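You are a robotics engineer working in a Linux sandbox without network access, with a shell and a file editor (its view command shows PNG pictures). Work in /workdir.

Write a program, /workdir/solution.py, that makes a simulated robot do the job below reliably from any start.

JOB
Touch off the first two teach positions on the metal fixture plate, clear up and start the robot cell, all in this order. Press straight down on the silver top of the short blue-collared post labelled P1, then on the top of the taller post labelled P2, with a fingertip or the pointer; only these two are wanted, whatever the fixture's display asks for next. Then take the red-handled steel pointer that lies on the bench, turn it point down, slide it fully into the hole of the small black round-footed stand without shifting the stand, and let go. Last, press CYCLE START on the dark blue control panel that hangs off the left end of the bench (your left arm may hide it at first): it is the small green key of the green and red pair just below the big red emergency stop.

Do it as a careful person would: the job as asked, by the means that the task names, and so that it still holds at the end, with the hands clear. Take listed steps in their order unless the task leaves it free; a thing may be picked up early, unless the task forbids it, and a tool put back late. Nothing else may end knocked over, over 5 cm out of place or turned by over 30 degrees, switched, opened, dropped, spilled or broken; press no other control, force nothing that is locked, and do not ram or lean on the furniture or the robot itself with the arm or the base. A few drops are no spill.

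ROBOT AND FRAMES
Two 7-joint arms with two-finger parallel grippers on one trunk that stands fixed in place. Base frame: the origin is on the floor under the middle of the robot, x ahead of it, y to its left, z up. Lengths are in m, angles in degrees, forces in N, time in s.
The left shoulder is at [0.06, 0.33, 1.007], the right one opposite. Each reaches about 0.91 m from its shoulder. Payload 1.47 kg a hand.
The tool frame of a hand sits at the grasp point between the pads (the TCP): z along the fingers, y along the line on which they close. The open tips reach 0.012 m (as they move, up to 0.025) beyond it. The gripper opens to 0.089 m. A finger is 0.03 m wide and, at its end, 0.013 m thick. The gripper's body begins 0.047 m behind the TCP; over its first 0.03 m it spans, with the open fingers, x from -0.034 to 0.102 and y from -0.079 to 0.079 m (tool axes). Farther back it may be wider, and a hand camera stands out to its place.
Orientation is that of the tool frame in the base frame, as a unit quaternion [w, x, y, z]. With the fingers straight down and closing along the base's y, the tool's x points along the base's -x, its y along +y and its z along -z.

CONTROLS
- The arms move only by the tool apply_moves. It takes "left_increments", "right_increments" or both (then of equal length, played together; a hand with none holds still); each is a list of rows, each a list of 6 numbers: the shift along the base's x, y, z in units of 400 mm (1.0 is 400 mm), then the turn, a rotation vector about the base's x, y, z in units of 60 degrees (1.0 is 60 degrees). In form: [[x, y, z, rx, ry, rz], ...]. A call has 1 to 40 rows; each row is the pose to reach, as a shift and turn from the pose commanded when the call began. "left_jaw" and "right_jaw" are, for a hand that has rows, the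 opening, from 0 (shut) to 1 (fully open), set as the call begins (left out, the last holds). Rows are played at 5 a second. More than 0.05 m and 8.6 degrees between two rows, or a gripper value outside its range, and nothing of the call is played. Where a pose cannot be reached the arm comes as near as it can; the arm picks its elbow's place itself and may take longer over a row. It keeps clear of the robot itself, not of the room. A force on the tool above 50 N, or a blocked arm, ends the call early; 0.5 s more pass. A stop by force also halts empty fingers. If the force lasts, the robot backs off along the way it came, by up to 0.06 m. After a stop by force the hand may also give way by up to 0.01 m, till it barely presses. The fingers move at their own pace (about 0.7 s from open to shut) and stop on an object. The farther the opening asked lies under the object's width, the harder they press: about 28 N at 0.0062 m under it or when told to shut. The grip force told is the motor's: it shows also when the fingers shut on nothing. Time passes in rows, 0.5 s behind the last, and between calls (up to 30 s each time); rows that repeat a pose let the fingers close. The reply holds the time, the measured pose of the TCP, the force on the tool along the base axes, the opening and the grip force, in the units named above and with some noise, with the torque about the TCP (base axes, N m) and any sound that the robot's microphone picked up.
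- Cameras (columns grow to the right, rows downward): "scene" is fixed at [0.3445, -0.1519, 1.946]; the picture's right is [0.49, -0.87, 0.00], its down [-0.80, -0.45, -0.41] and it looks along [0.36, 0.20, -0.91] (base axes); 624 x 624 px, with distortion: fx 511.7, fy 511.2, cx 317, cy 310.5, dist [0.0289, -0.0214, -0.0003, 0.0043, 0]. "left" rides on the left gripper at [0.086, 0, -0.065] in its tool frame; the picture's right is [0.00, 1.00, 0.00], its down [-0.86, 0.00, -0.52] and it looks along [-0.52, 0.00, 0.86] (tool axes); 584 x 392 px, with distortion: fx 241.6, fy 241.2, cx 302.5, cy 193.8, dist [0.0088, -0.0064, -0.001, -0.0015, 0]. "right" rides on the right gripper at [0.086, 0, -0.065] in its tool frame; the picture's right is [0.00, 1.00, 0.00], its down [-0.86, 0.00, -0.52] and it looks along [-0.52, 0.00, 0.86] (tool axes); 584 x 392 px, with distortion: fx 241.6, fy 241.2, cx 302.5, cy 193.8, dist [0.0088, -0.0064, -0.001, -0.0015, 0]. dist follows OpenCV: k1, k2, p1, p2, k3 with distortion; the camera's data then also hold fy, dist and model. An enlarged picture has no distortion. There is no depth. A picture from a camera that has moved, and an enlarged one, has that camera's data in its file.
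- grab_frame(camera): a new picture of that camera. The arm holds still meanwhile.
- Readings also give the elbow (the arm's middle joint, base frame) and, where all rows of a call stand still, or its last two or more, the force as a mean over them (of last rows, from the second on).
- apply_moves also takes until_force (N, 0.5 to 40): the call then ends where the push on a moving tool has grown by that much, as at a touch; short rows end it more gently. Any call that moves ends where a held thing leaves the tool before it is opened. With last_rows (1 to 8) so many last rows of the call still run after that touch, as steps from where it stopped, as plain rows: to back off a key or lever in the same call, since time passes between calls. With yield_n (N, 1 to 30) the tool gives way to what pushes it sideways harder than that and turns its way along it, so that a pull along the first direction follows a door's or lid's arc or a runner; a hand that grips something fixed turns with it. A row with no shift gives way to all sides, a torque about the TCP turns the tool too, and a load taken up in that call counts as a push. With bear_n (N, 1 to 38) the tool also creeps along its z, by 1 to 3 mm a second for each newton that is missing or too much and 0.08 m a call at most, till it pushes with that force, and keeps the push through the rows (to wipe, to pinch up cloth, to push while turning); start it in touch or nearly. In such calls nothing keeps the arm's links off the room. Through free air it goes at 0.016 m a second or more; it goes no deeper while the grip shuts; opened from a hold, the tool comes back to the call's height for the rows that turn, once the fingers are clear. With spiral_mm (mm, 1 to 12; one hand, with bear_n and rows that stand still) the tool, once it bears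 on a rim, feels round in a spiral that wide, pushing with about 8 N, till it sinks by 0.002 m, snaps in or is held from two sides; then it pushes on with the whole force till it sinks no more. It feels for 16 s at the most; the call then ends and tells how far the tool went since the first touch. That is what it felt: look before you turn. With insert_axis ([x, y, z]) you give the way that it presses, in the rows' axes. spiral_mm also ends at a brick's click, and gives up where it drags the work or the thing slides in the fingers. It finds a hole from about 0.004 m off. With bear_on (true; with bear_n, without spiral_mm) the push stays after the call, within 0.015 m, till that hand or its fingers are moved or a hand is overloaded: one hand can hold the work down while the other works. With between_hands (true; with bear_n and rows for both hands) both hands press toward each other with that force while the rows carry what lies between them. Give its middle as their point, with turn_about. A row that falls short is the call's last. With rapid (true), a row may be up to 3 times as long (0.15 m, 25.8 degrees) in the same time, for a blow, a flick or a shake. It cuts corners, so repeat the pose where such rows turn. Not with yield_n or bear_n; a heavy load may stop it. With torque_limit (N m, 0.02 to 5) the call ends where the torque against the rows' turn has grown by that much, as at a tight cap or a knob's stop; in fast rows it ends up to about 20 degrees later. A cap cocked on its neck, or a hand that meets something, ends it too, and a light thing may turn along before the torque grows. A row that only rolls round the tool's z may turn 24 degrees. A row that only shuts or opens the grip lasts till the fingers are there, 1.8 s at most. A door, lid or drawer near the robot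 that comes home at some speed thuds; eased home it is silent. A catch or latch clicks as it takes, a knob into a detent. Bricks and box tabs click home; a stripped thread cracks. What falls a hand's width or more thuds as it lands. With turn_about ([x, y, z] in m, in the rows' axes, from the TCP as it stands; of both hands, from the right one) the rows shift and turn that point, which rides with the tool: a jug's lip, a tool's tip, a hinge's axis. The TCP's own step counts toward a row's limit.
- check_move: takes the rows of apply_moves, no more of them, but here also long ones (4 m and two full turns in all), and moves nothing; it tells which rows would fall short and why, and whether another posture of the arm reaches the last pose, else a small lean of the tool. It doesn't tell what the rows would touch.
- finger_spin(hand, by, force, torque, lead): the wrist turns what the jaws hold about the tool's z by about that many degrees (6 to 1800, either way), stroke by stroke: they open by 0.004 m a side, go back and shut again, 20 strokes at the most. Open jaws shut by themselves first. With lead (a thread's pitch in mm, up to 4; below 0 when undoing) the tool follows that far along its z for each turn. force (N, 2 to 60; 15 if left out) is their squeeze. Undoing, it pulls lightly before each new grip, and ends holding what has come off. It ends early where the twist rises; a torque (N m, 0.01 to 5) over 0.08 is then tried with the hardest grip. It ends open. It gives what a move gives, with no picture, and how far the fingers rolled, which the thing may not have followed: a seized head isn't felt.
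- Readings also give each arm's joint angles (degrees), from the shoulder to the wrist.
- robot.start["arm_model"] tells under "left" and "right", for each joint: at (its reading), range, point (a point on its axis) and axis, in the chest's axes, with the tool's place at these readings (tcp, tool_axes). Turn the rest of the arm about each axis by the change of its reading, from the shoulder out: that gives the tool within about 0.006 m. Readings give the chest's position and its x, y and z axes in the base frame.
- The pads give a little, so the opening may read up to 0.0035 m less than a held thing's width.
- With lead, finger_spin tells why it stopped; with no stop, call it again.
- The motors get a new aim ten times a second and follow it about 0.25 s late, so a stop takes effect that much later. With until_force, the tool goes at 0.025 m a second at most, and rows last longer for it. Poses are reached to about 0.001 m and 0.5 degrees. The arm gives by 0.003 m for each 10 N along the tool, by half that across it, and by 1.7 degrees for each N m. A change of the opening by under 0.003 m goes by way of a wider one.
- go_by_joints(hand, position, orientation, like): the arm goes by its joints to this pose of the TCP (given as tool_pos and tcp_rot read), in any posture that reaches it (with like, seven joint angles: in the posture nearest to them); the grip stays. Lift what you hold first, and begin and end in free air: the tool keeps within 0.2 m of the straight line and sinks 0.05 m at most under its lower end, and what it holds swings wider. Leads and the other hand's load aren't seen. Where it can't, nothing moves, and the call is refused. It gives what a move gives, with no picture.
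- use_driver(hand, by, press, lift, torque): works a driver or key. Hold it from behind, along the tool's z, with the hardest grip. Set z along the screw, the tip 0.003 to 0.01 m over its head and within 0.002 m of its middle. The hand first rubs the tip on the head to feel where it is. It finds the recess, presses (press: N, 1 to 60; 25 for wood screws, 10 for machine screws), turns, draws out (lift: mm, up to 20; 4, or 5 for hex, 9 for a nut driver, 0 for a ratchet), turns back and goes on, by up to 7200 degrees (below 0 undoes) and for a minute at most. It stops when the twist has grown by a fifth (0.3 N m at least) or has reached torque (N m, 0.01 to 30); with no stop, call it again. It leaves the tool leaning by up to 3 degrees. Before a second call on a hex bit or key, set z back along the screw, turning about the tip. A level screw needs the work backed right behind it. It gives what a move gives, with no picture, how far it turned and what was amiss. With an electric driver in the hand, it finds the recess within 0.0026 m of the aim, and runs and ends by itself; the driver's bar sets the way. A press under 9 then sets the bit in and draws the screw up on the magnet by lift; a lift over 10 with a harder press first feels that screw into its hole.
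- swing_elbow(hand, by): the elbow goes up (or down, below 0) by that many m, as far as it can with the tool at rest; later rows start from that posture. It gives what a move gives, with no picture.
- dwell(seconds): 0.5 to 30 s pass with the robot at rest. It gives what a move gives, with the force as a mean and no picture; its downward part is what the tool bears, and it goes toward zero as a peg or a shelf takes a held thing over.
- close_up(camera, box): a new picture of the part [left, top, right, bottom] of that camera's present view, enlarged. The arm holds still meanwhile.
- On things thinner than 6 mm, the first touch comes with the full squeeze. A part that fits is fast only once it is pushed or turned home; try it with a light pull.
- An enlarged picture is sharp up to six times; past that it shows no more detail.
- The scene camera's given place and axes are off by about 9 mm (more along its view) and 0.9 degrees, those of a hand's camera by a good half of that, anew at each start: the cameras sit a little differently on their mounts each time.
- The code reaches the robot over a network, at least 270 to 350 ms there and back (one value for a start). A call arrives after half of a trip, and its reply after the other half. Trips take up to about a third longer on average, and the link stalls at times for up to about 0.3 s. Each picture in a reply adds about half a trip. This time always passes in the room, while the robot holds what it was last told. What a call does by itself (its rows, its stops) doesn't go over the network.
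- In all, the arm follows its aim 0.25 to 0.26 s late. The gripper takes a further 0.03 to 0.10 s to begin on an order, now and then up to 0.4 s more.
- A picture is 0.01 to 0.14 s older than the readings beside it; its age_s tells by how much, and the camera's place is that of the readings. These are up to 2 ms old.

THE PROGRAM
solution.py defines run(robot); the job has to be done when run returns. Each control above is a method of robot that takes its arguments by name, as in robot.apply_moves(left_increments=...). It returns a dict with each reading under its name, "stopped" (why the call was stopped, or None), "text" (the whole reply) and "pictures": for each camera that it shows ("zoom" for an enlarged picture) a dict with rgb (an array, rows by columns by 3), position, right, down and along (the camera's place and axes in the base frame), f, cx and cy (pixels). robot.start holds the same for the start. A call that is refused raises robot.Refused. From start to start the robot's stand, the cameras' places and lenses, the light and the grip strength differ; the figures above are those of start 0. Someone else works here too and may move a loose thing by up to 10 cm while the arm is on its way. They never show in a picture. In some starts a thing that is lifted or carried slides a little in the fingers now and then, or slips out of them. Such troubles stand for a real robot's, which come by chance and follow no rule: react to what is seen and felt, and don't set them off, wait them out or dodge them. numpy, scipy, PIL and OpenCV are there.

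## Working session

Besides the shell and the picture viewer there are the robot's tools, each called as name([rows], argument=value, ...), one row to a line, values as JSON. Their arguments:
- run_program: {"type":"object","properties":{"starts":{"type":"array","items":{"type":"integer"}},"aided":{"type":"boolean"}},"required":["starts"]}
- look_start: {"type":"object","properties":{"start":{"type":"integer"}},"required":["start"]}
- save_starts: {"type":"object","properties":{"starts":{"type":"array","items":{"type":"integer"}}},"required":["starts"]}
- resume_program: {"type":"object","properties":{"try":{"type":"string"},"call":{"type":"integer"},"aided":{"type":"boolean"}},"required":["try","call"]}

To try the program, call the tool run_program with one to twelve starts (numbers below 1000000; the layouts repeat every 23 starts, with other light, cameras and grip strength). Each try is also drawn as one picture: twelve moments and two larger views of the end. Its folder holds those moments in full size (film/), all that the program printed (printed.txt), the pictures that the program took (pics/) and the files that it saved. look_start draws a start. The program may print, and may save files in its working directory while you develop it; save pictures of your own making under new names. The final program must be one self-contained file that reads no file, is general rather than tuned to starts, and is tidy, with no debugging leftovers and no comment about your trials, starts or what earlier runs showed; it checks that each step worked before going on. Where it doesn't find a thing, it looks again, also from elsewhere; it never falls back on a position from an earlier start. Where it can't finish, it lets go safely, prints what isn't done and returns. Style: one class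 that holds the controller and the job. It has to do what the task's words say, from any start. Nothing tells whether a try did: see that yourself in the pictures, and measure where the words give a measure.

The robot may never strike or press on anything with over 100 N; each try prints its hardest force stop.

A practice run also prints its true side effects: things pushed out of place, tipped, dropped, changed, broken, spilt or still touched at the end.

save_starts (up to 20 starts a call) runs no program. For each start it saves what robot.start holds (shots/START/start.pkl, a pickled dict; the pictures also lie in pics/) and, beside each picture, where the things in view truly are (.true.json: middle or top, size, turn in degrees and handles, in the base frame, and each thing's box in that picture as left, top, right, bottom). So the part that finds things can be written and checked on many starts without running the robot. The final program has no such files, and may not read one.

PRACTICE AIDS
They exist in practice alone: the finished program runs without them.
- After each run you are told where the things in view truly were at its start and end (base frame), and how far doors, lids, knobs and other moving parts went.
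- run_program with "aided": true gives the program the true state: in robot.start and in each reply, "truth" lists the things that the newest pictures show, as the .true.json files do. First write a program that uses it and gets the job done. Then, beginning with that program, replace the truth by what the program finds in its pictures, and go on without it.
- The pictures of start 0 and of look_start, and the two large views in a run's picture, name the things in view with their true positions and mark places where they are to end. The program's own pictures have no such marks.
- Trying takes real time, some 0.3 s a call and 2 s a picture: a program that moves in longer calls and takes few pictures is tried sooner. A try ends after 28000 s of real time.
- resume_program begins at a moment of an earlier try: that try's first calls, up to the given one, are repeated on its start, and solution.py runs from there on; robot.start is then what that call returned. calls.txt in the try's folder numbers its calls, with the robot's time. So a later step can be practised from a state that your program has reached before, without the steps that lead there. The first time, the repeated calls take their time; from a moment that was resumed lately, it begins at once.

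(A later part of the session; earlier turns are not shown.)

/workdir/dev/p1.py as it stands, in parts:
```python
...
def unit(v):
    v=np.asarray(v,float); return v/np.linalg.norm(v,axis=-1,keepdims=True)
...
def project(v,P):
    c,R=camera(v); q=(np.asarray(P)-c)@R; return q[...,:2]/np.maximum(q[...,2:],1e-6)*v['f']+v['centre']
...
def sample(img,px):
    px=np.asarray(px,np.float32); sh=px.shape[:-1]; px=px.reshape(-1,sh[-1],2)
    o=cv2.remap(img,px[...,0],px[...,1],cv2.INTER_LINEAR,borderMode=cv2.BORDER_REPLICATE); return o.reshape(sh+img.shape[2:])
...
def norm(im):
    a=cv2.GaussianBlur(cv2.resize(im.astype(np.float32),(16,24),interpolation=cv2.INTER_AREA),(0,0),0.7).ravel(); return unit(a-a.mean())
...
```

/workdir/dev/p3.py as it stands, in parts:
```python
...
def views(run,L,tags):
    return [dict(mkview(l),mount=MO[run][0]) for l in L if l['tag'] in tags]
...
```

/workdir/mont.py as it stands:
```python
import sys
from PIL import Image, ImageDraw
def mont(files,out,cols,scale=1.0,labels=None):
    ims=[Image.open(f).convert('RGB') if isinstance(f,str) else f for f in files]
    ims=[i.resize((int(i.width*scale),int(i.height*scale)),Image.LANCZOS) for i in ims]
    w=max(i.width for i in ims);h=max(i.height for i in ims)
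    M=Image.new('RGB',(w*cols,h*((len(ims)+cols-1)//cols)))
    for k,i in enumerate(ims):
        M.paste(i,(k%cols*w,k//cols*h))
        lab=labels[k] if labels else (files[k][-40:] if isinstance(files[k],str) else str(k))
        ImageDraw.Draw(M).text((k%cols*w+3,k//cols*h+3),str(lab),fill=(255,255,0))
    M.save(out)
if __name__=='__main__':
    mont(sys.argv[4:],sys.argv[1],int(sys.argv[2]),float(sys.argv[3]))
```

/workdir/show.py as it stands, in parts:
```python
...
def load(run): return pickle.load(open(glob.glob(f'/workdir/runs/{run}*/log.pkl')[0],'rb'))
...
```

```bash
cd /workdir && cat > dev/p6.py <<'E'
from p3 import *
from mont import mont
from PIL import Image
import itertools,sys
run='007_start3'; L=load(run); P1=np.array([.645,-.24,.925])
B=[((-.062,.19),(-.352,.07),(-.075,-.059)),((-.034,.006),(-.126,-.074),(-.06,.046)),((-.085,-.034),(-.113,-.087),(-.04,.03)),((-.04,.15),(-.345,-.245),(-.06,0.0))]
ims=[]
for v in views(run,L,('surveyB','benchA','benchB','turned','pre')):
    k=3; im=cv2.resize(np.uint8(np.clip(v['rgb']*1.3,0,255)),None,fx=k,fy=k,interpolation=cv2.INTER_CUBIC)
    for b in B:
        C=np.array(list(itertools.product(*b)))+P1; px=(project(v,C)+.5)*k
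        for i,j in itertools.combinations(range(8),2):
            if bin(i^j).count('1')==1: cv2.line(im,tuple(np.int32(px[i])),tuple(np.int32(px[j])),(255,0,0),1)
    c=(project(v,P1+[0.0,-.13,0])*k).astype(int); x0=int(np.clip(c[0]-430,0,584*k-860)); y0=int(np.clip(c[1]-330,0,392*k-600))
    ims.append(Image.fromarray(im[y0:y0+600,x0:x0+860]))
# fingers in the plane x=0.012 of the tool
CAMR=np.column_stack([[0,1,0],unit([-0.856,0,-0.517]),unit([-0.517,0,0.856])])
v=views(run,L,('pre2',))[0]; Rt=v['axes']@CAMR.T; p=np.array(v['state']['right_tool_pos'])
y,z=np.meshgrid(np.arange(-.086,.086,.0002),np.arange(0.04,-.08,-.0002)); P=p+np.stack([0*y+0.015,y,z],-1)@Rt.T
im=np.uint8(np.clip(255*(sample(v['rgb'],project(v,P))/200)**.6,0,255)).copy()
for g in range(30,860,50): cv2.line(im,(g,0),(g,600),(0,255,0) if g==430 else (0,120,0),1)
for g in range(0,600,50): cv2.line(im,(0,g),(860,g),(0,255,0) if g==200 else (0,120,0),1)
ims.append(Image.fromarray(im))
mont(ims,'/workdir/v/a.png',2,1)
E
cd dev; python3 p6.py; cd ..; python3 - <<'E'
import pickle
for s in range(0,40,3):
    st=pickle.load(open(f'shots/{s}/start.pkl','rb')); print(s,st['left_tool_pos'],st['left_tcp_rot'],st['right_tool_pos'],st['right_tcp_rot'],st['chest position'])
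E
```

```text
0 [0.3148, 0.059, 1.2921] [0.0, 0.0, 1.0, 0.0] [0.2822, -0.152, 1.3209] [0.0, 0.0, 1.0, 0.0] [0.0001, -0.0001, 1.007]
3 [0.3109, 0.0773, 1.2899] [0.0, 0.0, 1.0, 0.0] [0.3428, -0.1896, 1.2551] [0.0, 0.0, 1.0, 0.0] [0.0001, 0.0001, 1.0071]
6 [0.304, 0.1013, 1.2819] [0.0, 0.0, 1.0, 0.0] [0.3296, -0.2109, 1.2549] [0.0, 0.0, 1.0, 0.0] [-0.0002, 0.0001, 1.0072]
9 [0.3018, 0.1073, 1.2934] [0.0, 0.0, 1.0, 0.0] [0.3409, -0.1928, 1.2552] [0.0, 0.0, 1.0, 0.0] [0.0001, 0.0001, 1.0071]
12 [0.3083, 0.0875, 1.2549] [0.0, 0.0, 1.0, 0.0] [0.3204, -0.2253, 1.255] [0.0, 0.0, 1.0, 0.0] [-0.0002, 0.0, 1.0069]
15 [0.4591, 0.0586, 1.255] [0.0, 0.0, 1.0, 0.0] [0.3279, -0.2142, 1.2551] [0.0, 0.0, 1.0, 0.0] [-0.0, -0.0, 1.0071]
18 [0.3111, 0.0768, 1.255] [0.0, 0.0, 1.0, 0.0] [0.3515, -0.1725, 1.2549] [0.0, 0.0, 1.0, 0.0] [0.0, -0.0001, 1.007]
21 [0.3662, 0.1392, 1.255] [0.0, 0.0, 1.0, 0.0] [0.3258, -0.2174, 1.2551] [0.0, 0.0, 1.0, 0.0] [-0.0001, -0.0, 1.0071]
24 [0.3157, 0.0548, 1.2778] [0.0, 0.0, 1.0, 0.0] [0.3045, -0.2469, 1.2813] [0.0, 0.0, 1.0, 0.0] [0.0001, -0.0, 1.0069]
27 [0.3085, 0.087, 1.2548] [0.0, 0.0, 1.0, 0.0] [0.3361, -0.201, 1.2548] [0.0, 0.0, 1.0, 0.0] [0.0001, 0.0, 1.0069]
30 [0.3188, 0.0329, 1.324] [0.0, 0.0, 1.0, -0.001] [0.3211, -0.2239, 1.2551] [0.0, 0.0, 1.0, 0.0] [-0.0, -0.0001, 1.007]
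33 [0.3155, 0.0561, 1.255] [0.0, 0.0, 1.0, 0.0] [0.2705, -0.1718, 1.3166] [0.0, 0.0, 1.0, 0.0] [-0.0001, -0.0, 1.0069]
36 [0.308, 0.0879, 1.2548] [0.0, 0.0, 1.0, 0.0] [0.2968, -0.255, 1.3008] [0.0, 0.0, 1.0, 0.0] [-0.0001, -0.0001, 1.0071]
39 [0.3663, 0.1372, 1.2549] [0.001, 0.0, 1.0, 0.0] [0.3359, -0.2012, 1.255] [0.0, 0.0, 1.0, 0.0] [0.0001, -0.0002, 1.0069]
```

View /workdir/v/a.png

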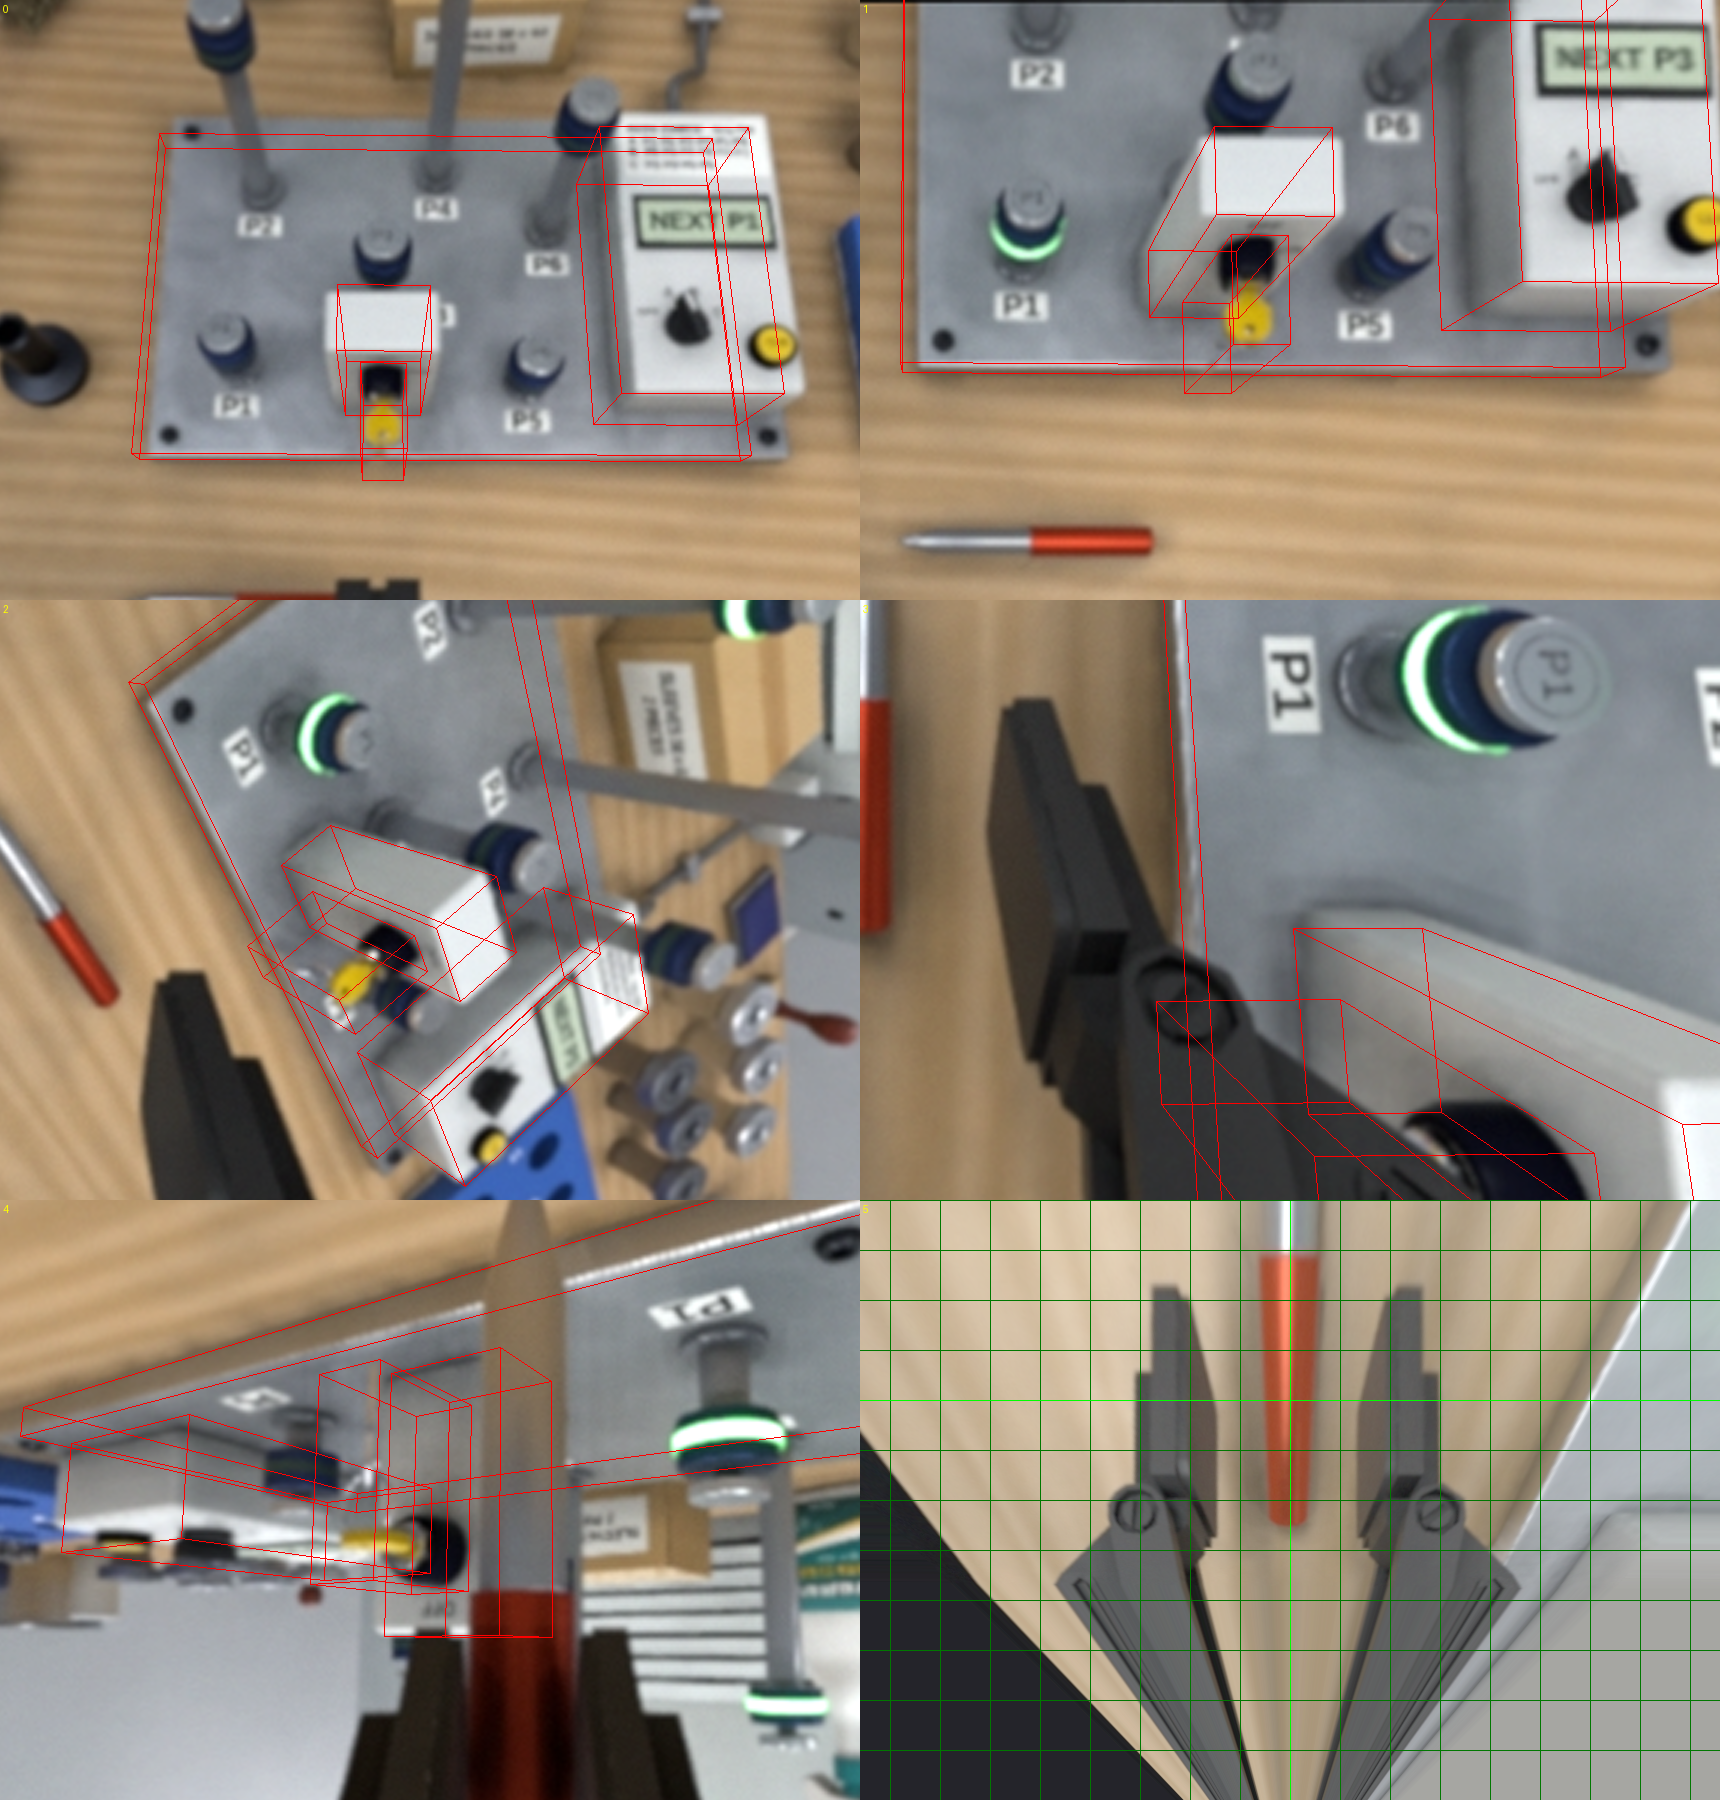

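```bash
cd /workdir && cp solution.py dev/collect007.py && cp exhead.py solution.py && cat >> solution.py <<'E'
def job(x):
    r=x.r.check_move(right_increments=[[0.3,0,0,0,0,0]]); print({k:v for k,v in r.items() if k not in('truth',)})
    r=x.r.check_move(right_increments=[[0.3,0,0,0,0,0],[1.0,0,0,0,0,0],[1.9,0,0,0,0,0]]); print(r['text'])
    r=x.r.check_move(right_increments=[[0.1,0,0,0,0,0.5],[0.1,0,0,0,0,1.],[0.1,0,0,0,0,1.5]]); print(r['text'])
    r=x.r.check_move(right_increments=[[0.1,0.5,0,0,0,0]]); print(r['text'])
    r=x.r.dwell(seconds=0.5); print(r['time'])
E
```

```text
(no output)
```

run_program(starts=[0])

```text
start 0: the program ran to its end; ended at 3 s after 5 calls; force stops 0; side effects: none; picture: runs/008_start0/film.png
truly, at the start (base frame, m): touch pad one middle [0.645, -0.24, 0.921], slid to -0.0 (shut 0.0, open 0.005); touch pad two middle [0.785, -0.25, 1.021], slid to -0.0 (shut 0.0, open 0.005); teach pointer middle [0.48, -0.242, 0.859], turned 0.0 degrees; pointer stand top [0.65, -0.1, 0.854], turned -90.0 degrees; cycle start key middle [0.88, 0.274, 1.118], slid to -0.0 (shut 0.0, open 0.002)
truly, at the end (base frame, m): touch pad one middle [0.645, -0.24, 0.921], slid to -0.0 (shut 0.0, open 0.005); touch pad two middle [0.785, -0.25, 1.021], slid to -0.0 (shut 0.0, open 0.005); teach pointer middle [0.48, -0.242, 0.859], turned 0.0 degrees; pointer stand top [0.65, -0.1, 0.854], turned -90.0 degrees; cycle start key middle [0.88, 0.274, 1.118], slid to -0.0 (shut 0.0, open 0.002)
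truly, parts that move: touch pad one slides from 0 (shut) to 5 (open) mm: -0 at the start, -0 to -0 on the way, -0 at the end; touch pad two slides from 0 (shut) to 5 (open) mm: -0 at the start, -0 to -0 on the way, -0 at the end; cycle start key slides from 0 (shut) to 2 (open) mm: -0 at the start, -0 to -0 on the way, -0 at the end
{'stopped': None, 'text': 'every row is in reach', 'every row is in reach': '', 'pictures': {}}
right hand would fall short: row 2, 3 (row 2: the arm is stretched; short by 0.257 m and 0.0 degrees; no clear posture reaches the last pose from here)
right hand would fall short: row 3 (row 3: the arm would meet the robot's body; short by 0.0 m and 7.0 degrees; another posture of the arm reaches the last pose)
right hand would fall short: row 1 (row 1: the arm would meet the other arm; short by 0.107 m and 0.0 degrees; no clear posture reaches the last pose from here)
2.6
```

```bash
cd /workdir; grep "^mv" runs/007_start3/printed.txt | cut -c1-200 | awk '{$1=$1};1' | sed 's/F \[/F[/' | cut -c1-170; grep -n ">>" runs/007_start7/printed.txt | grep -v click | cut -c1-160; sed -n '/PTR pre 80.3/,/PTR held/p' runs/007_start7/printed.txt | cut -c1-220
```

```text
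mv left 3.5 [0.419 0.3306 1.2207] err [-1. 0.6 0.7] [-0.1 0.06 -0.08] F[0.2, -0.3, -1.2] w 0.0001 [15.1, -25.0, -10.0, 101.0, -5.1, 93.7, -75.2]
mv left 6.8 [0.4803 0.3803 1.2006] err [0.3 0.3 0.6] [-0.11 0.2 -0.03] F[0.4, 0.0, 0.3] w 0.0001 [-3.9, -30.6, -3.6, 118.2, 2.3, 62.8, -8.0]
mv right 10.3 [ 0.3798 -0.2 1.2496] err [-0.2 0. -0.4] [-0.07 0.21 -0.09] F[-0.2, 0.3, 0.5] w 0.0 [48.0, -32.1, -10.6, 103.7, -17.8, 91.9, -54.8]
mv right 14.0 [ 0.4293 -0.141 1.2404] err [-0.7 -1. 0.4] [ 0. -0.13 0. ] F[-0.3, -0.2, 0.1] w 0.0 [21.3, -37.2, 11.6, 122.6, -19.1, 56.2, 38.3]
mv right 17.1 [ 0.4296 -0.3389 1.2385] err [-0.4 1.1 -1.5] [ 0.11 -0.13 0.04] F[0.1, -0.1, -1.0] w 0.0 [21.8, -51.3, -12.7, 131.2, -20.4, 55.2, 14.7]
mv right 23.1 [ 0.6047 -0.2548 1.175 ] err [-0.3 0.2 0. ] [-0.03 0.2 0.01] F[0.0, -0.3, 0.5] w 0.0 [10.1, -3.8, -0.7, 95.8, -4.5, 63.4, 80.5]
mv right 28.4 [ 0.5857 -0.2152 1.175 ] err [ 0.7 -0.2 0. ] [-0.15 -0.13 -0. ] F[-0.4, -0.5, 0.3] w 0.0 [30.1, -16.6, -17.0, 116.4, 0.3, 39.6, -48.3]
mv right 32.7 [ 0.6545 -0.2007 1.1739] err [-0.5 -0.7 -1.1] [-0.11 0.15 -0.01] F[0.5, -0.7, 0.3] w 0.0 [24.2, 33.7, -20.5, 38.5, 5.2, 101.6, -120.8]
mv right 36.1 [ 0.6052 -0.2438 1.1737] err [ 0.2 1.2 -1.3] [-0.06 0.09 -0.1 ] F[-0.7, -0.3, -1.1] w 0.0 [34.9, -3.7, -23.0, 95.7, -7.2, 63.4, -76.5]
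mv right 39.3 [ 0.6452 -0.2395 1.1256] err [0.2 0.5 0.6] [ 0. 0.16 -0.08] F[-0.9, 0.3, 0.2] w 0.0 [21.2, 32.1, -23.9, 48.3, 12.7, 101.7, -86.7]
mv right 41.7 [ 0.6445 -0.2392 0.9606] err [-0.5 0.8 -0.8] [ 0. 0.16 -0.08] F[-1.3, -0.4, -0.4] w 0.0 [29.2, 26.3, -26.1, 85.7, 11.9, 70.9, -88.4]
mv press right 45.3 [ 0.6452 -0.2403 0.9453] err [ 0.2 -0.3 0. ] [ 0. 0.16 -0.08] F[-0.5, -0.5, 2.2] w 0.0 [28.8, 26.8, -25.5, 87.5, 12.1, 68.6, -88.6]
mv right 46.7 [ 0.6452 -0.24 0.9779] err [ 0.2 0. -1.5] [ 0. 0.16 -0.08] F[0.9, -0.3, 0.0] w 0.0 [28.3, 25.8, -25.4, 83.4, 11.3, 73.4, -88.0]
mv right 49.2 [ 0.6048 -0.2437 1.1713] err [-0.2 1.3 -3.7] [-0.22 0.09 -0.13] F[-0.1, -0.5, -0.8] w 0.0 [35.5, -3.9, -23.6, 96.3, -7.5, 63.0, -76.4]
mv right 52.0 [ 0.776 -0.2515 1.1234] err [ 0.1 -1.5 -1.6] [0.08 0.06 0.02] F[0.4, -0.6, 0.2] w 0.0 [16.7, 42.8, -24.4, 39.0, 16.1, 78.5, -88.6]
mv right 53.8 [ 0.7776 -0.2511 1.0584] err [ 1.7 -1.1 -1.2] [0.08 0.06 0.02] F[0.2, -0.6, 0.3] w 0.0 [21.5, 36.9, -24.6, 60.6, 14.5, 63.3, -89.8]
mv press right 57.5 [ 0.7754 -0.2506 1.0459] err [-0.5 -0.6 0. ] [ 0.1 -0.27 -0.06] F[0.6, -0.1, 2.5] w 0.0 [22.2, 35.6, -24.3, 64.9, 14.0, 59.9, -89.8]
mv right 58.9 [ 0.775 -0.2504 1.0761] err [-0.9 -0.4 -1.5] [ 0.11 -0.25 -0.14] F[0.2, -0.2, -0.3] w 0.0 [20.8, 36.5, -23.9, 58.2, 13.7, 65.6, -89.2]
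mv right 61.3 [ 0.6034 -0.2461 1.1736] err [-1.6 -1.1 -1.4] [-0.08 -0.08 -0.02] F[0.7, -0.6, -0.8] w 0.0 [35.1, -4.3, -23.4, 96.3, -7.4, 63.1, -76.7]
mv right 65.4 [ 0.4002 -0.1996 1.1781] err [ 0.2 0.4 -1.9] [-0.11 0.2 -0.03] F[0.8, -0.7, 0.3] w 0.0402 [20.5, -44.8, 6.0, 132.3, -11.8, 61.0, 28.8]
mv right 69.7 [ 0.4198 -0.1194 1.1183] err [-0.2 0.6 -1.7] [ 0.03 0.05 -0.14] F[-0.2, 0.0, 0.3] w 0.0402 [36.1, -27.9, 1.2, 126.0, -16.1, 62.5, -17.5]
mv right 73.7 [ 0.4802 -0.2726 0.9967] err [ 0.2 0.4 -2.3] [-0.16 -0.21 0.1 ] F[1.0, 0.0, 0.4] w 0.0402 [69.0, -26.5, -71.8, 126.8, 16.6, 63.5, -98.5]
mv right 76.8 [ 0.4795 -0.2774 0.9161] err [-0.5 0.6 -2.4] [-0.05 -0.01 0.26] F[-1.0, 0.5, -0.3] w 0.0402 [81.5, -25.8, -87.6, 132.8, 17.4, 53.6, -106.1]
mv right 79.3 [ 0.4798 -0.2784 0.884 ] err [-0.2 -0.4 -2.5] [-0.05 -0.01 0.26] F[-0.1, -0.3, 0.1] w 0.0402 [88.5, -27.6, -95.4, 134.3, 16.2, 49.1, -107.9]
mv touch right 81.4 [ 0.4795 -0.2781 0.8781] err [-0.5 -0.1 0. ] [-0.05 -0.01 0.26] F[0.7, -0.3, 0.4] w 0.0402 [89.6, -28.0, -96.7, 134.7, 15.9, 48.1, -108.0]
mv right 82.6 [ 0.4794 -0.2778 0.8806] err [-0.6 0.2 0. ] [-0.16 -0.06 0.15] F[-0.6, 0.2, -1.3] w 0.0402 [89.0, -27.8, -96.0, 134.7, 16.0, 48.5, -107.9]
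mv right 85.0 [ 0.4794 -0.2778 0.8806] err [-0.6 0.2 0. ] [-0.05 -0.01 0.26] F[0.0, -0.3, 0.7] w 0.0177 [89.0, -27.9, -96.0, 134.6, 16.0, 48.5, -107.9]
mv right 87.3 [ 0.4805 -0.2782 0.9306] err [ 0.5 -0.2 0. ] [-0.16 -0.06 0.15] F[-0.3, -0.2, -1.0] w 0.0177 [79.1, -26.1, -84.7, 131.7, 16.7, 55.5, -104.5]
mv right 94.2 [ 0.4797 -0.228 0.9997] err [-0.3 0. -0.3] [-0.17 -0.06 -0.12] F[0.4, 0.0, -2.2] w 0.0177 [47.6, -23.9, -15.8, 146.3, -69.6, 53.4, -74.8]
mv right 97.9 [ 0.5789 -0.0593 1.021 ] err [ 0.2 -0.3 -2.2] [-0.07 -0.09 -0.07] F[0.3, -0.5, -1.0] w 0.0177 [51.4, 10.2, -10.0, 108.3, -56.5, 58.2, -78.0]
mv right 100.8 [ 0.5793 -0.059 1.0287] err [ 0.4 0.3 -0.8] [-0.07 -0.09 -0.07] F[-0.3, 0.5, -0.8] w 0.0177 [51.3, 9.9, -9.9, 107.6, -56.0, 58.9, -78.9]
mv right 102.9 [ 0.6313 -0.09 1.029 ] err [ 0.4 -0.7 -0.5] [-0.07 -0.09 -0.07] F[0.3, 0.6, -0.9] w 0.0177 [46.3, 13.8, -12.2, 103.4, -55.5, 53.2, -83.8]
mv right 106.1 [ 0.6315 -0.0883 1.0152] err [ 0.6 -0. -0.3] [-0.07 -0.09 -0.07] F[0.1, 0.2, -1.9] w 0.0177 [46.2, 14.8, -12.2, 104.1, -56.4, 52.2, -82.1]
mv right 112.0 [ 0.6307 -0.0887 0.9734] err [-0.2 -0.4 -0.1] [-0.17 -0.06 -0.12] F[-0.2, 0.8, -0.2] w 0.0177 [46.0, 17.5, -12.5, 106.7, -59.4, 48.9, -76.8]
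mv seat right 115.0 [ 0.6304 -0.0885 0.9617] err [-0.5 -0.2 0. ] [-0.16 -0.22 -0.24] F[0.8, 0.5, 0.5] w 0.0177 [48.7, 18.6, -15.7, 107.4, -59.5, 47.3, -75.5]
mv right 117.8 [ 0.6304 -0.0885 0.9617] err [-0.5 -0.2 0. ] [-0.16 -0.22 -0.24] F[0.2, -0.3, 0.0] w 0.0439 [48.7, 18.6, -15.7, 107.4, -59.5, 47.3, -75.5]
mv right 119.4 [ 0.5769 -0.0601 0.9808] err [-2. -1.8 -0.9] [-0.16 -0.22 -0.24] F[0.1, 0.5, -0.3] w 0.0439 [53.3, 12.7, -12.6, 111.4, -58.8, 54.5, -73.0]
mv right 121.5 [ 0.5431 -0.0399 1.0201] err [-1.2 -1.6 -1.6] [-0.16 -0.22 -0.24] F[-0.8, -0.6, 0.4] w 0.0439 [56.2, 8.2, -9.8, 110.6, -56.1, 61.9, -74.8]
mv right 125.9 [ 0.4519 -0.2518 1.1483] err [ 1.9 -1.8 -1.7] [-0.11 -0.23 -0.09] F[-0.5, 0.3, 0.4] w 0.0439 [51.7, -38.3, -12.8, 135.0, -58.4, 72.0, -95.4]
mv left 128.6 [0.5494 0.3302 1.1514] err [-0.6 0.2 1.4] [ 0.16 0.16 -0.16] F[-0.7, 0.2, -0.1] w 0.0001 [13.9, -15.3, -12.1, 158.1, 2.5, -53.1, -4.9]
mv left 130.4 [0.5501 0.4197 1.1501] err [ 0.1 -0.3 0.1] [-0.06 0.17 0.13] F[-0.3, 0.9, -0.5] w 0.0001 [8.5, -1.5, -44.6, 141.4, -58.6, -65.5, 32.5]
mv left 133.2 [0.5504 0.2793 1.1496] err [ 0.4 -0.7 -0.4] [ 0.01 0.24 -0.19] F[0.5, -0.5, -0.1] w 0.0001 [18.3, -14.3, -9.8, 157.5, 4.4, -53.4, -5.0]
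mv left 136.8 [0.7616 0.4015 1.0864] err [ 1. 2.3 -1.6] [ 0.3 0.28 -0.18] F[-0.3, -0.8, -0.4] w 0.0001 [-14.0, 55.6, -24.3, 63.3, -61.7, -75.4, 24.5]
mv left 140.7 [0.7123 0.3013 1.088 ] err [0. 0.9 0. ] [-0.01 -0.07 -0.16] F[0.0, -0.5, -0.5] w 0.0001 [2.0, 22.7, -6.8, 124.2, -16.9, -58.6, 51.7]
mv left 143.6 [0.7972 0.3135 1.0979] err [ 0.1 -1. -0.1] [ 0.21 0.2 -0.32] F[0.8, 1.1, -0.9] w 0.0001 [-6.4, 43.1, -12.1, 84.0, -51.8, -56.8, 45.3]
mv left 145.7 [0.843 0.2921 1.1182] err [ 0.4 -0.2 0.2] [ 0.27 0.1 -0.07] F[-0.1, -0.2, -0.4] w 0.0001 [-7.1, 50.8, -9.2, 65.0, -57.3, -47.9, 55.0]
mv key left 149.1 [0.8581 0.286 1.1194] err [0.5 1. 1.4] [ 0.16 -0.04 0.01] F[-15.0, 9.2, -0.8] w 0.0001 [-7.7, 55.1, -7.9, 56.2, -60.7, -44.9, 59.6]
mv left 150.3 [0.8375 0.2939 1.1191] err [-0.6 -0.6 1.1] [ 0.19 0.12 -0.15] F[0.5, 0.6, -1.4] w 0.0001 [-7.2, 49.3, -9.1, 67.7, -56.6, -48.6, 53.6]
mv left 152.8 [0.6541 0.3847 1.1182] err [ 0.7 -0.1 0.2] [0.19 0.12 0.17] F[0.6, 0.0, 0.5] w 0.0001 [-12.9, 22.2, -16.7, 116.3, -58.9, -70.7, 38.9]
15:  >> stopped in row 14 (right hand): the force on the tool changed by as much as was asked; the commanded pose now 
22:  >> stopped in row 13 (right hand): the force on the tool changed by as much as was asked; the commanded pose now 
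39:  >> stopped in row 9 (right hand): the force on the tool changed by as much as was asked; the commanded pose now l
59:  >> heard: thud
60:  >> stopped in row 9 (right hand): the held thing left the tool; the commanded pose is now the measured one
78:  >> stopped in row 13 (left hand): the force on the tool changed by as much as was asked; the commanded pose now l
  PTR pre 80.3 [0.49, -0.315, 0.859] 165.0 90 rel [-65.6   1.  123.2]
mv  right 87.4 [ 0.4977 -0.2868  0.9238] err [-1.4 -5.6  5.3] [  0.1    0.07 -16.18] F [0.6, 1.2, 0.0] w 0.0399 [148.3, -89.8, -67.3, 92.4, -85.5, 152.5, -175.4]
  PTR pre2 87.4 [0.49, -0.315, 0.859] 165.0 90 rel [-20.   -8.1  67.7]
mv  right 90.0 [ 0.498  -0.2862  0.8922] err [-1.1 -5.   5.7] [ -0.11   0.04 -16.36] F [0.9, -0.8, 0.2] w 0.0399 [147.5, -93.5, -69.0, 94.7, -88.6, 151.3, -175.2]
  >> stopped in row 9 (right hand): the force on the tool changed by as much as was asked; the commanded pose now l
mv touch right 92.8 [ 0.4978 -0.287   0.8786] err [-1.3 -5.8  0. ] [ -0.11   0.04 -16.36] F [-0.8, -0.8, 0.0] w 0.0397 [147.0, -95.2, -69.5, 95.8, -90.1, 150.9, -175.2]
mv  right 94.1 [ 0.4979 -0.2871  0.8812] err [-1.2 -5.9  0.1] [ -0.11   0.04 -16.36] F [0.3, 0.4, -0.3] w 0.0398 [147.1, -95.0, -69.4, 95.6, -89.9, 151.0, -175.2]
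mv  right 96.5 [ 0.4979 -0.287   0.8815] err [-1.2 -5.8  0.4] [ -0.17   0.13 -16.37] F [-0.3, -0.3, 2.0] w 0.015 [147.1, -94.9, -69.4, 95.6, -89.8, 151.1, -175.2]
  PTR held 96.5 [0.483, -0.311, 0.859] 148.0 89 rel [ 7.   0.2 35.4]
```

Create /workdir/dev/main.py:
```python
"""Touch off P1 and P2, put the pointer into its stand, then press CYCLE START.

The right hand works on the bench and the left one at the control panel. Everything is
located with the hand cameras. Lengths are in m, angles in degrees, forces in N.
"""

from itertools import product
from types import SimpleNamespace

import cv2
import numpy as np
from scipy.optimize import least_squares
from scipy.spatial.transform import Rotation

UP = np.array([0.0, 0.0, 1.0])

# The hand in its tool frame. A section: z, least x, greatest x, half width shut, half width open.
FINGERTIP = 0.0244
FINGER_HALF_WIDTH = 0.015
FULL_OPENING = 0.089
GRASP_JAW = 0.4
HAND_SECTIONS = np.array([
    (-0.28, -0.06, 0.06, 0.06, 0.06),
    (-0.12, -0.075, 0.05, 0.055, 0.06),
    (-0.10, -0.04, 0.04, 0.064, 0.079),
    (-0.06, -0.036, 0.036, 0.06, 0.079),
    (-0.037, -0.022, 0.022, 0.03, 0.07),
    (-0.015, -0.016, 0.016, 0.012, 0.057),
    (0.024, -0.015, 0.015, 0.008, 0.053),
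])
CAMERA_BRACKET = ((0.04, 0.06, 0.08, 0.104), (-0.022, 0.0, 0.022), (-0.1, -0.075, -0.047))

# Turned parts: convex pieces, each a list of (distance along the axis, radius).
POINTER_LENGTH, HANDLE_LENGTH, HANDLE_RADIUS = 0.145, 0.07, 0.0089
POINTER = [[(0.0, 0.0078), (0.0015, HANDLE_RADIUS), (HANDLE_LENGTH, HANDLE_RADIUS)],
           [(HANDLE_LENGTH, 0.0075), (0.124, 0.0075), (0.142, 0.003), (POINTER_LENGTH, 0.001)]]
STAND_HEIGHT, STAND_FLOOR = 0.06, 0.004
STAND = [[(0.0, 0.03), (0.0112, 0.03), (0.018, 0.014)],
         [(0.01, 0.014), (0.059, 0.014), (STAND_HEIGHT, 0.013)]]
RING_RADIUS, PAD_STROKE = 0.0098, 0.005
KEY_DIAMETER, KEY_STROKE = 0.018, 0.002

# The shape of the fixture, from the top of P1: x, y, bottom, top, half x, half y, rounding.
FIXTURE_BEARING_OF_P2 = -4.1
FIXTURE = np.array([
    (0.07, -0.157, -0.075, -0.059, 0.13, 0.219, 0.0),      # plate
    (-0.017, -0.1, -0.06, 0.047, 0.02, 0.031, 0.0),        # key switch
    (-0.058, -0.1, -0.045, 0.03, 0.026, 0.014, 0.0),       # its keys
    (0.062, -0.305, -0.06, 0.025, 0.105, 0.057, 0.0),      # display box
    (0.0, 0.0, -0.06, 0.0, 0.0, 0.0, 0.017),               # posts
    (0.14, -0.01, -0.06, 0.1, 0.0, 0.0, 0.017),
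    (0.04, -0.1, -0.06, 0.04, 0.0, 0.0, 0.017),
    (0.155, -0.14, -0.06, 0.15, 0.0, 0.0, 0.017),
    (-0.01, -0.2, -0.06, -0.01, 0.0, 0.0, 0.017),
    (0.11, -0.22, -0.06, 0.07, 0.0, 0.0, 0.017),
])

# Pen strokes of the digits on the posts, in a unit box.
DIGITS = {
    1: [[(.1, .24), (.52, .06), (.52, .93)], [(.05, .93), (.95, .93)]],
    2: [[(.14, .28), (.25, .11), (.5, .07), (.78, .13), (.85, .3), (.7, .48), (.25, .72),
         (.12, .92), (.95, .92)]],
    3: [[(.15, .24), (.3, .1), (.55, .07), (.8, .17), (.8, .35), (.45, .48), (.85, .6),
         (.85, .8), (.55, .93), (.27, .9), (.12, .75)]],
    4: [[(.72, .97), (.72, .05), (.62, .05), (.07, .7), (.97, .7)]],
    5: [[(.87, .08), (.22, .08), (.17, .5), (.5, .39), (.8, .48), (.86, .7), (.72, .89),
         (.42, .93), (.13, .78)]],
    6: [[(.84, .2), (.55, .07), (.25, .17), (.13, .5), (.22, .83), (.52, .93), (.8, .83),
         (.85, .6), (.72, .44), (.45, .42), (.15, .58)]],
}

# Where the hands look from: the place of the TCP and the arguments of hand_turn.
FIXTURE_LOOKS = [((0.43, -0.2, 1.24), (0, 45)), ((0.43, -0.36, 1.24), (0, 45)),
                 ((0.45, -0.05, 1.24), (0, 45)), ((0.52, -0.25, 1.26), (0, 45)),
                 ((0.4, -0.5, 1.26), (0, 45))]
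BENCH_LOOKS = [((0.38, -0.2, 1.18), (0, 28)), ((0.42, -0.12, 1.15), (60, 25)),
               ((0.42, -0.4, 1.2), (0, 28)), ((0.55, -0.1, 1.2), (0, 35)),
               ((0.55, -0.35, 1.22), (0, 35)), ((0.4, 0.0, 1.2), (20, 20)),
               ((0.38, -0.25, 1.15), (0, 0)), ((0.6, -0.2, 1.24), (90, 20))]
PANEL_LOOKS = [((0.55, 0.42, 1.15), (-15, 90, -15)), ((0.55, 0.28, 1.15), (-5, 90, -5)),
               ((0.52, 0.4, 1.25), (10, 90, 10)), ((0.52, 0.5, 1.2), (-30, 85, -30))]
EASY_REACH = np.array([0.47, -0.2])


def unit(vector):
    vector = np.asarray(vector, float)
    return vector / np.linalg.norm(vector, axis=-1, keepdims=True)


def heading(angle):
    return np.array([np.cos(np.radians(angle)), np.sin(np.radians(angle)), 0.0])


def bearing(vector):
    return np.degrees(np.arctan2(vector[1], vector[0]))


def rotation(vector):
    return Rotation.from_rotvec(vector, degrees=True).as_matrix()


def frame(z, x):
    """Axes as columns: z as given, x as near to the given one as it can be."""
    z = unit(z)
    x = unit(x - z * np.dot(x, z))
    return np.column_stack([x, np.cross(z, x), z])


def hand_turn(twist, lean=0.0, toward=0.0):
    """Fingers down with the camera at the bearing twist, then leaned toward a bearing."""
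    return rotation(lean * heading(toward - 90)) @ frame(-UP, heading(twist))


def project(view, points):
    seen = (np.asarray(points) - view.place) @ view.axes
    return seen[..., :2] / np.maximum(seen[..., 2:], 1e-3) * view.f + view.centre


def rays(view, pixels):
    flat = (np.asarray(pixels, float) - view.centre) / view.f
    return unit(np.concatenate([flat, np.ones_like(flat[..., :1])], -1) @ view.axes.T)


def sample(image, pixels):
    """The image's values at a two-dimensional array of pixels."""
    pixels = np.float32(pixels)
    return cv2.remap(image, pixels[..., 0], pixels[..., 1], cv2.INTER_LINEAR,
                     borderMode=cv2.BORDER_REPLICATE)


def in_picture(view, pixels, margin=2):
    size = np.array(view.rgb.shape[1::-1])
    return ((pixels > margin) & (pixels < size - 1 - margin)).all(-1)


def blobs(mask, least, most):
    """The pixels (column, row) of each patch of the mask whose area lies in the range."""
    _, labels, stats, _ = cv2.connectedComponentsWithStats(np.uint8(mask))
    return [np.argwhere(labels == index)[:, ::-1] for index in range(1, len(stats))
            if least <= stats[index, 4] <= most]


class Job:
    """The controller of both arms, what they see, and the job itself."""

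    def __init__(self, robot):
        self.robot = robot
        self.state = dict(robot.start)
        self.mount = {'left': np.zeros(6), 'right': np.zeros(6)}
        self.lens = {}
        for hand in self.mount:
            lens = self.make_view(hand, robot.start['pictures'][hand])
            place, turn = self.pose(hand)
            lens.place, lens.axes = turn.T @ (lens.place - place), turn.T @ lens.axes
            self.lens[hand] = lens
        self.digits = {digit: self.draw_digit(strokes) for digit, strokes in DIGITS.items()}
        self.overviews = []     # pictures of the bench from above
        self.tops = None        # the tops of P1 and P2
        self.fixture = None     # the fixture's axes
        self.bench = None       # the height of the bench
        self.stand = None       # the middle of the stand's foot
        self.held = None        # the pointer's butt and axis in the right tool frame
        self.bad_grasps = set()

    # ---------------------------------------------------------------- the job

    def run(self):
        steps = [('touch off P1', self.touch_off_first),
                 ('touch off P2', lambda: self.touch_off(1)),
                 ('put the pointer into its stand', self.stow_pointer),
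                 ('press CYCLE START', self.start_cycle)]
        for index, (_, step) in enumerate(steps):
            try:
                step()
            except (RuntimeError, self.robot.Refused) as trouble:
                self.let_go()
                print(f'Stopped: {trouble}.')
                print('Not done: ' + '; '.join(name for name, _ in steps[index:]) + '.')
                return
        print('Done: P1 and P2 touched off, pointer in its stand, CYCLE START pressed.')

    def let_go(self):
        """Put down what is held and lift the right hand clear of the bench."""
        try:
            if self.held is not None:
                self.lay_down()
            place, _ = self.pose('right')
            if self.bench is not None and place[2] < self.bench + 0.25:
                self.move('right', place + 0.12 * UP, step=0.01, until_force=10)
        except (RuntimeError, self.robot.Refused) as trouble:
            print(f'Could not clear the hand: {trouble}.')

    # ---------------------------------------------------------------- the posts

    def touch_off_first(self):
        self.set_jaw('right', 0)
        self.set_jaw('left', 0)
        if next(self.looks('left', PANEL_LOOKS), None) is None:
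            raise RuntimeError('the left arm cannot get out of the way')
        self.find_posts()
        self.touch_off(0)

    def find_posts(self):
        """Read the label on every blue-collared post until P1 and P2 are found and measured."""
        found = {}
        for view in self.looks('right', FIXTURE_LOOKS):
            self.overviews.append(view)
            red, _, blue = self.channels(view)
            collars = [blob.mean(0) for blob in blobs((blue - red) / (blue + red + 20) > 0.25,
                                                      25, 1500)]
            for pixel in sorted(collars, key=lambda at: np.linalg.norm(at - view.centre))[:14]:
                zoom = self.close_up('right', [pixel], 33)
                found.update({self.read_label(zoom, top): top for top in self.rings(zoom)})
                if 1 in found and 2 in found:
                    if found[2][2] > found[1][2] and self.measure_posts(found[1], found[2]):
                        return
                    found = {}
                    break
        raise RuntimeError('the posts P1 and P2 were not found')

    def measure_posts(self, *tops):
        """Sight both tops from several sides, which also calibrates the right camera."""
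        self.place_fixture(np.array(tops))
        middle = np.r_[np.mean(tops, 0)[:2], tops[1][2]]
        sights = []
        for offset, turn in [((-0.11, -0.01, 0.15), (-70, 25)), ((-0.13, 0.03, 0.15), (60, 40, 20)),
                             ((-0.06, 0.045, 0.15), (130, 10, -30)), ((-0.11, 0, 0.15), (90, 25))]:
            if not self.travel('right', middle + offset, hand_turn(*turn)):
                continue
            for index, top in enumerate(tops):
                zoom = self.close_up_of('right', [top], 33)
                sights += [(zoom, index, ring) for ring in self.rings(zoom)
                           if np.linalg.norm(ring - top) < 0.03]
        tops = self.calibrate('right', sights, tops, 0.003)
        if tops is not None:
            self.place_fixture(tops)
        return tops is not None

    def place_fixture(self, tops):
        self.tops = tops
        self.fixture = frame(UP, heading(bearing(tops[1] - tops[0]) - FIXTURE_BEARING_OF_P2))
        self.bench = tops[0][2] + FIXTURE[0, 2]

    def touch_off(self, index):
        """Press straight down on a post, with the hand as upright as the arm's reach allows."""
        top = self.tops[index]
        for _ in range(3):
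            for lean in (0, 10, 16, 22, 28, 35):
                turn = hand_turn(90, lean)
                touch = top - FINGERTIP * turn[:, 2]
                if self.travel('right', touch + 0.04 * UP, turn, then=touch - 0.01 * UP):
                    break
            else:
                raise RuntimeError(f'P{index + 1} is out of reach')
            clicked = self.press('right', touch, -UP, PAD_STROKE)
            self.travel('right', np.r_[top[:2] - (0.1, 0), top[2] + 0.14], hand_turn(90, 25))
            if self.collar_lit(top) or clicked:
                return
        raise RuntimeError(f'P{index + 1} does not answer')

    def collar_lit(self, top):
        zoom = self.close_up_of('right', [top - 0.02 * UP], 40)
        red, green, blue = self.channels(zoom)
        return np.count_nonzero((green > 180) & (green > red + 25) & (green > blue + 15)) > 150

    def press(self, hand, touch, way, stroke):
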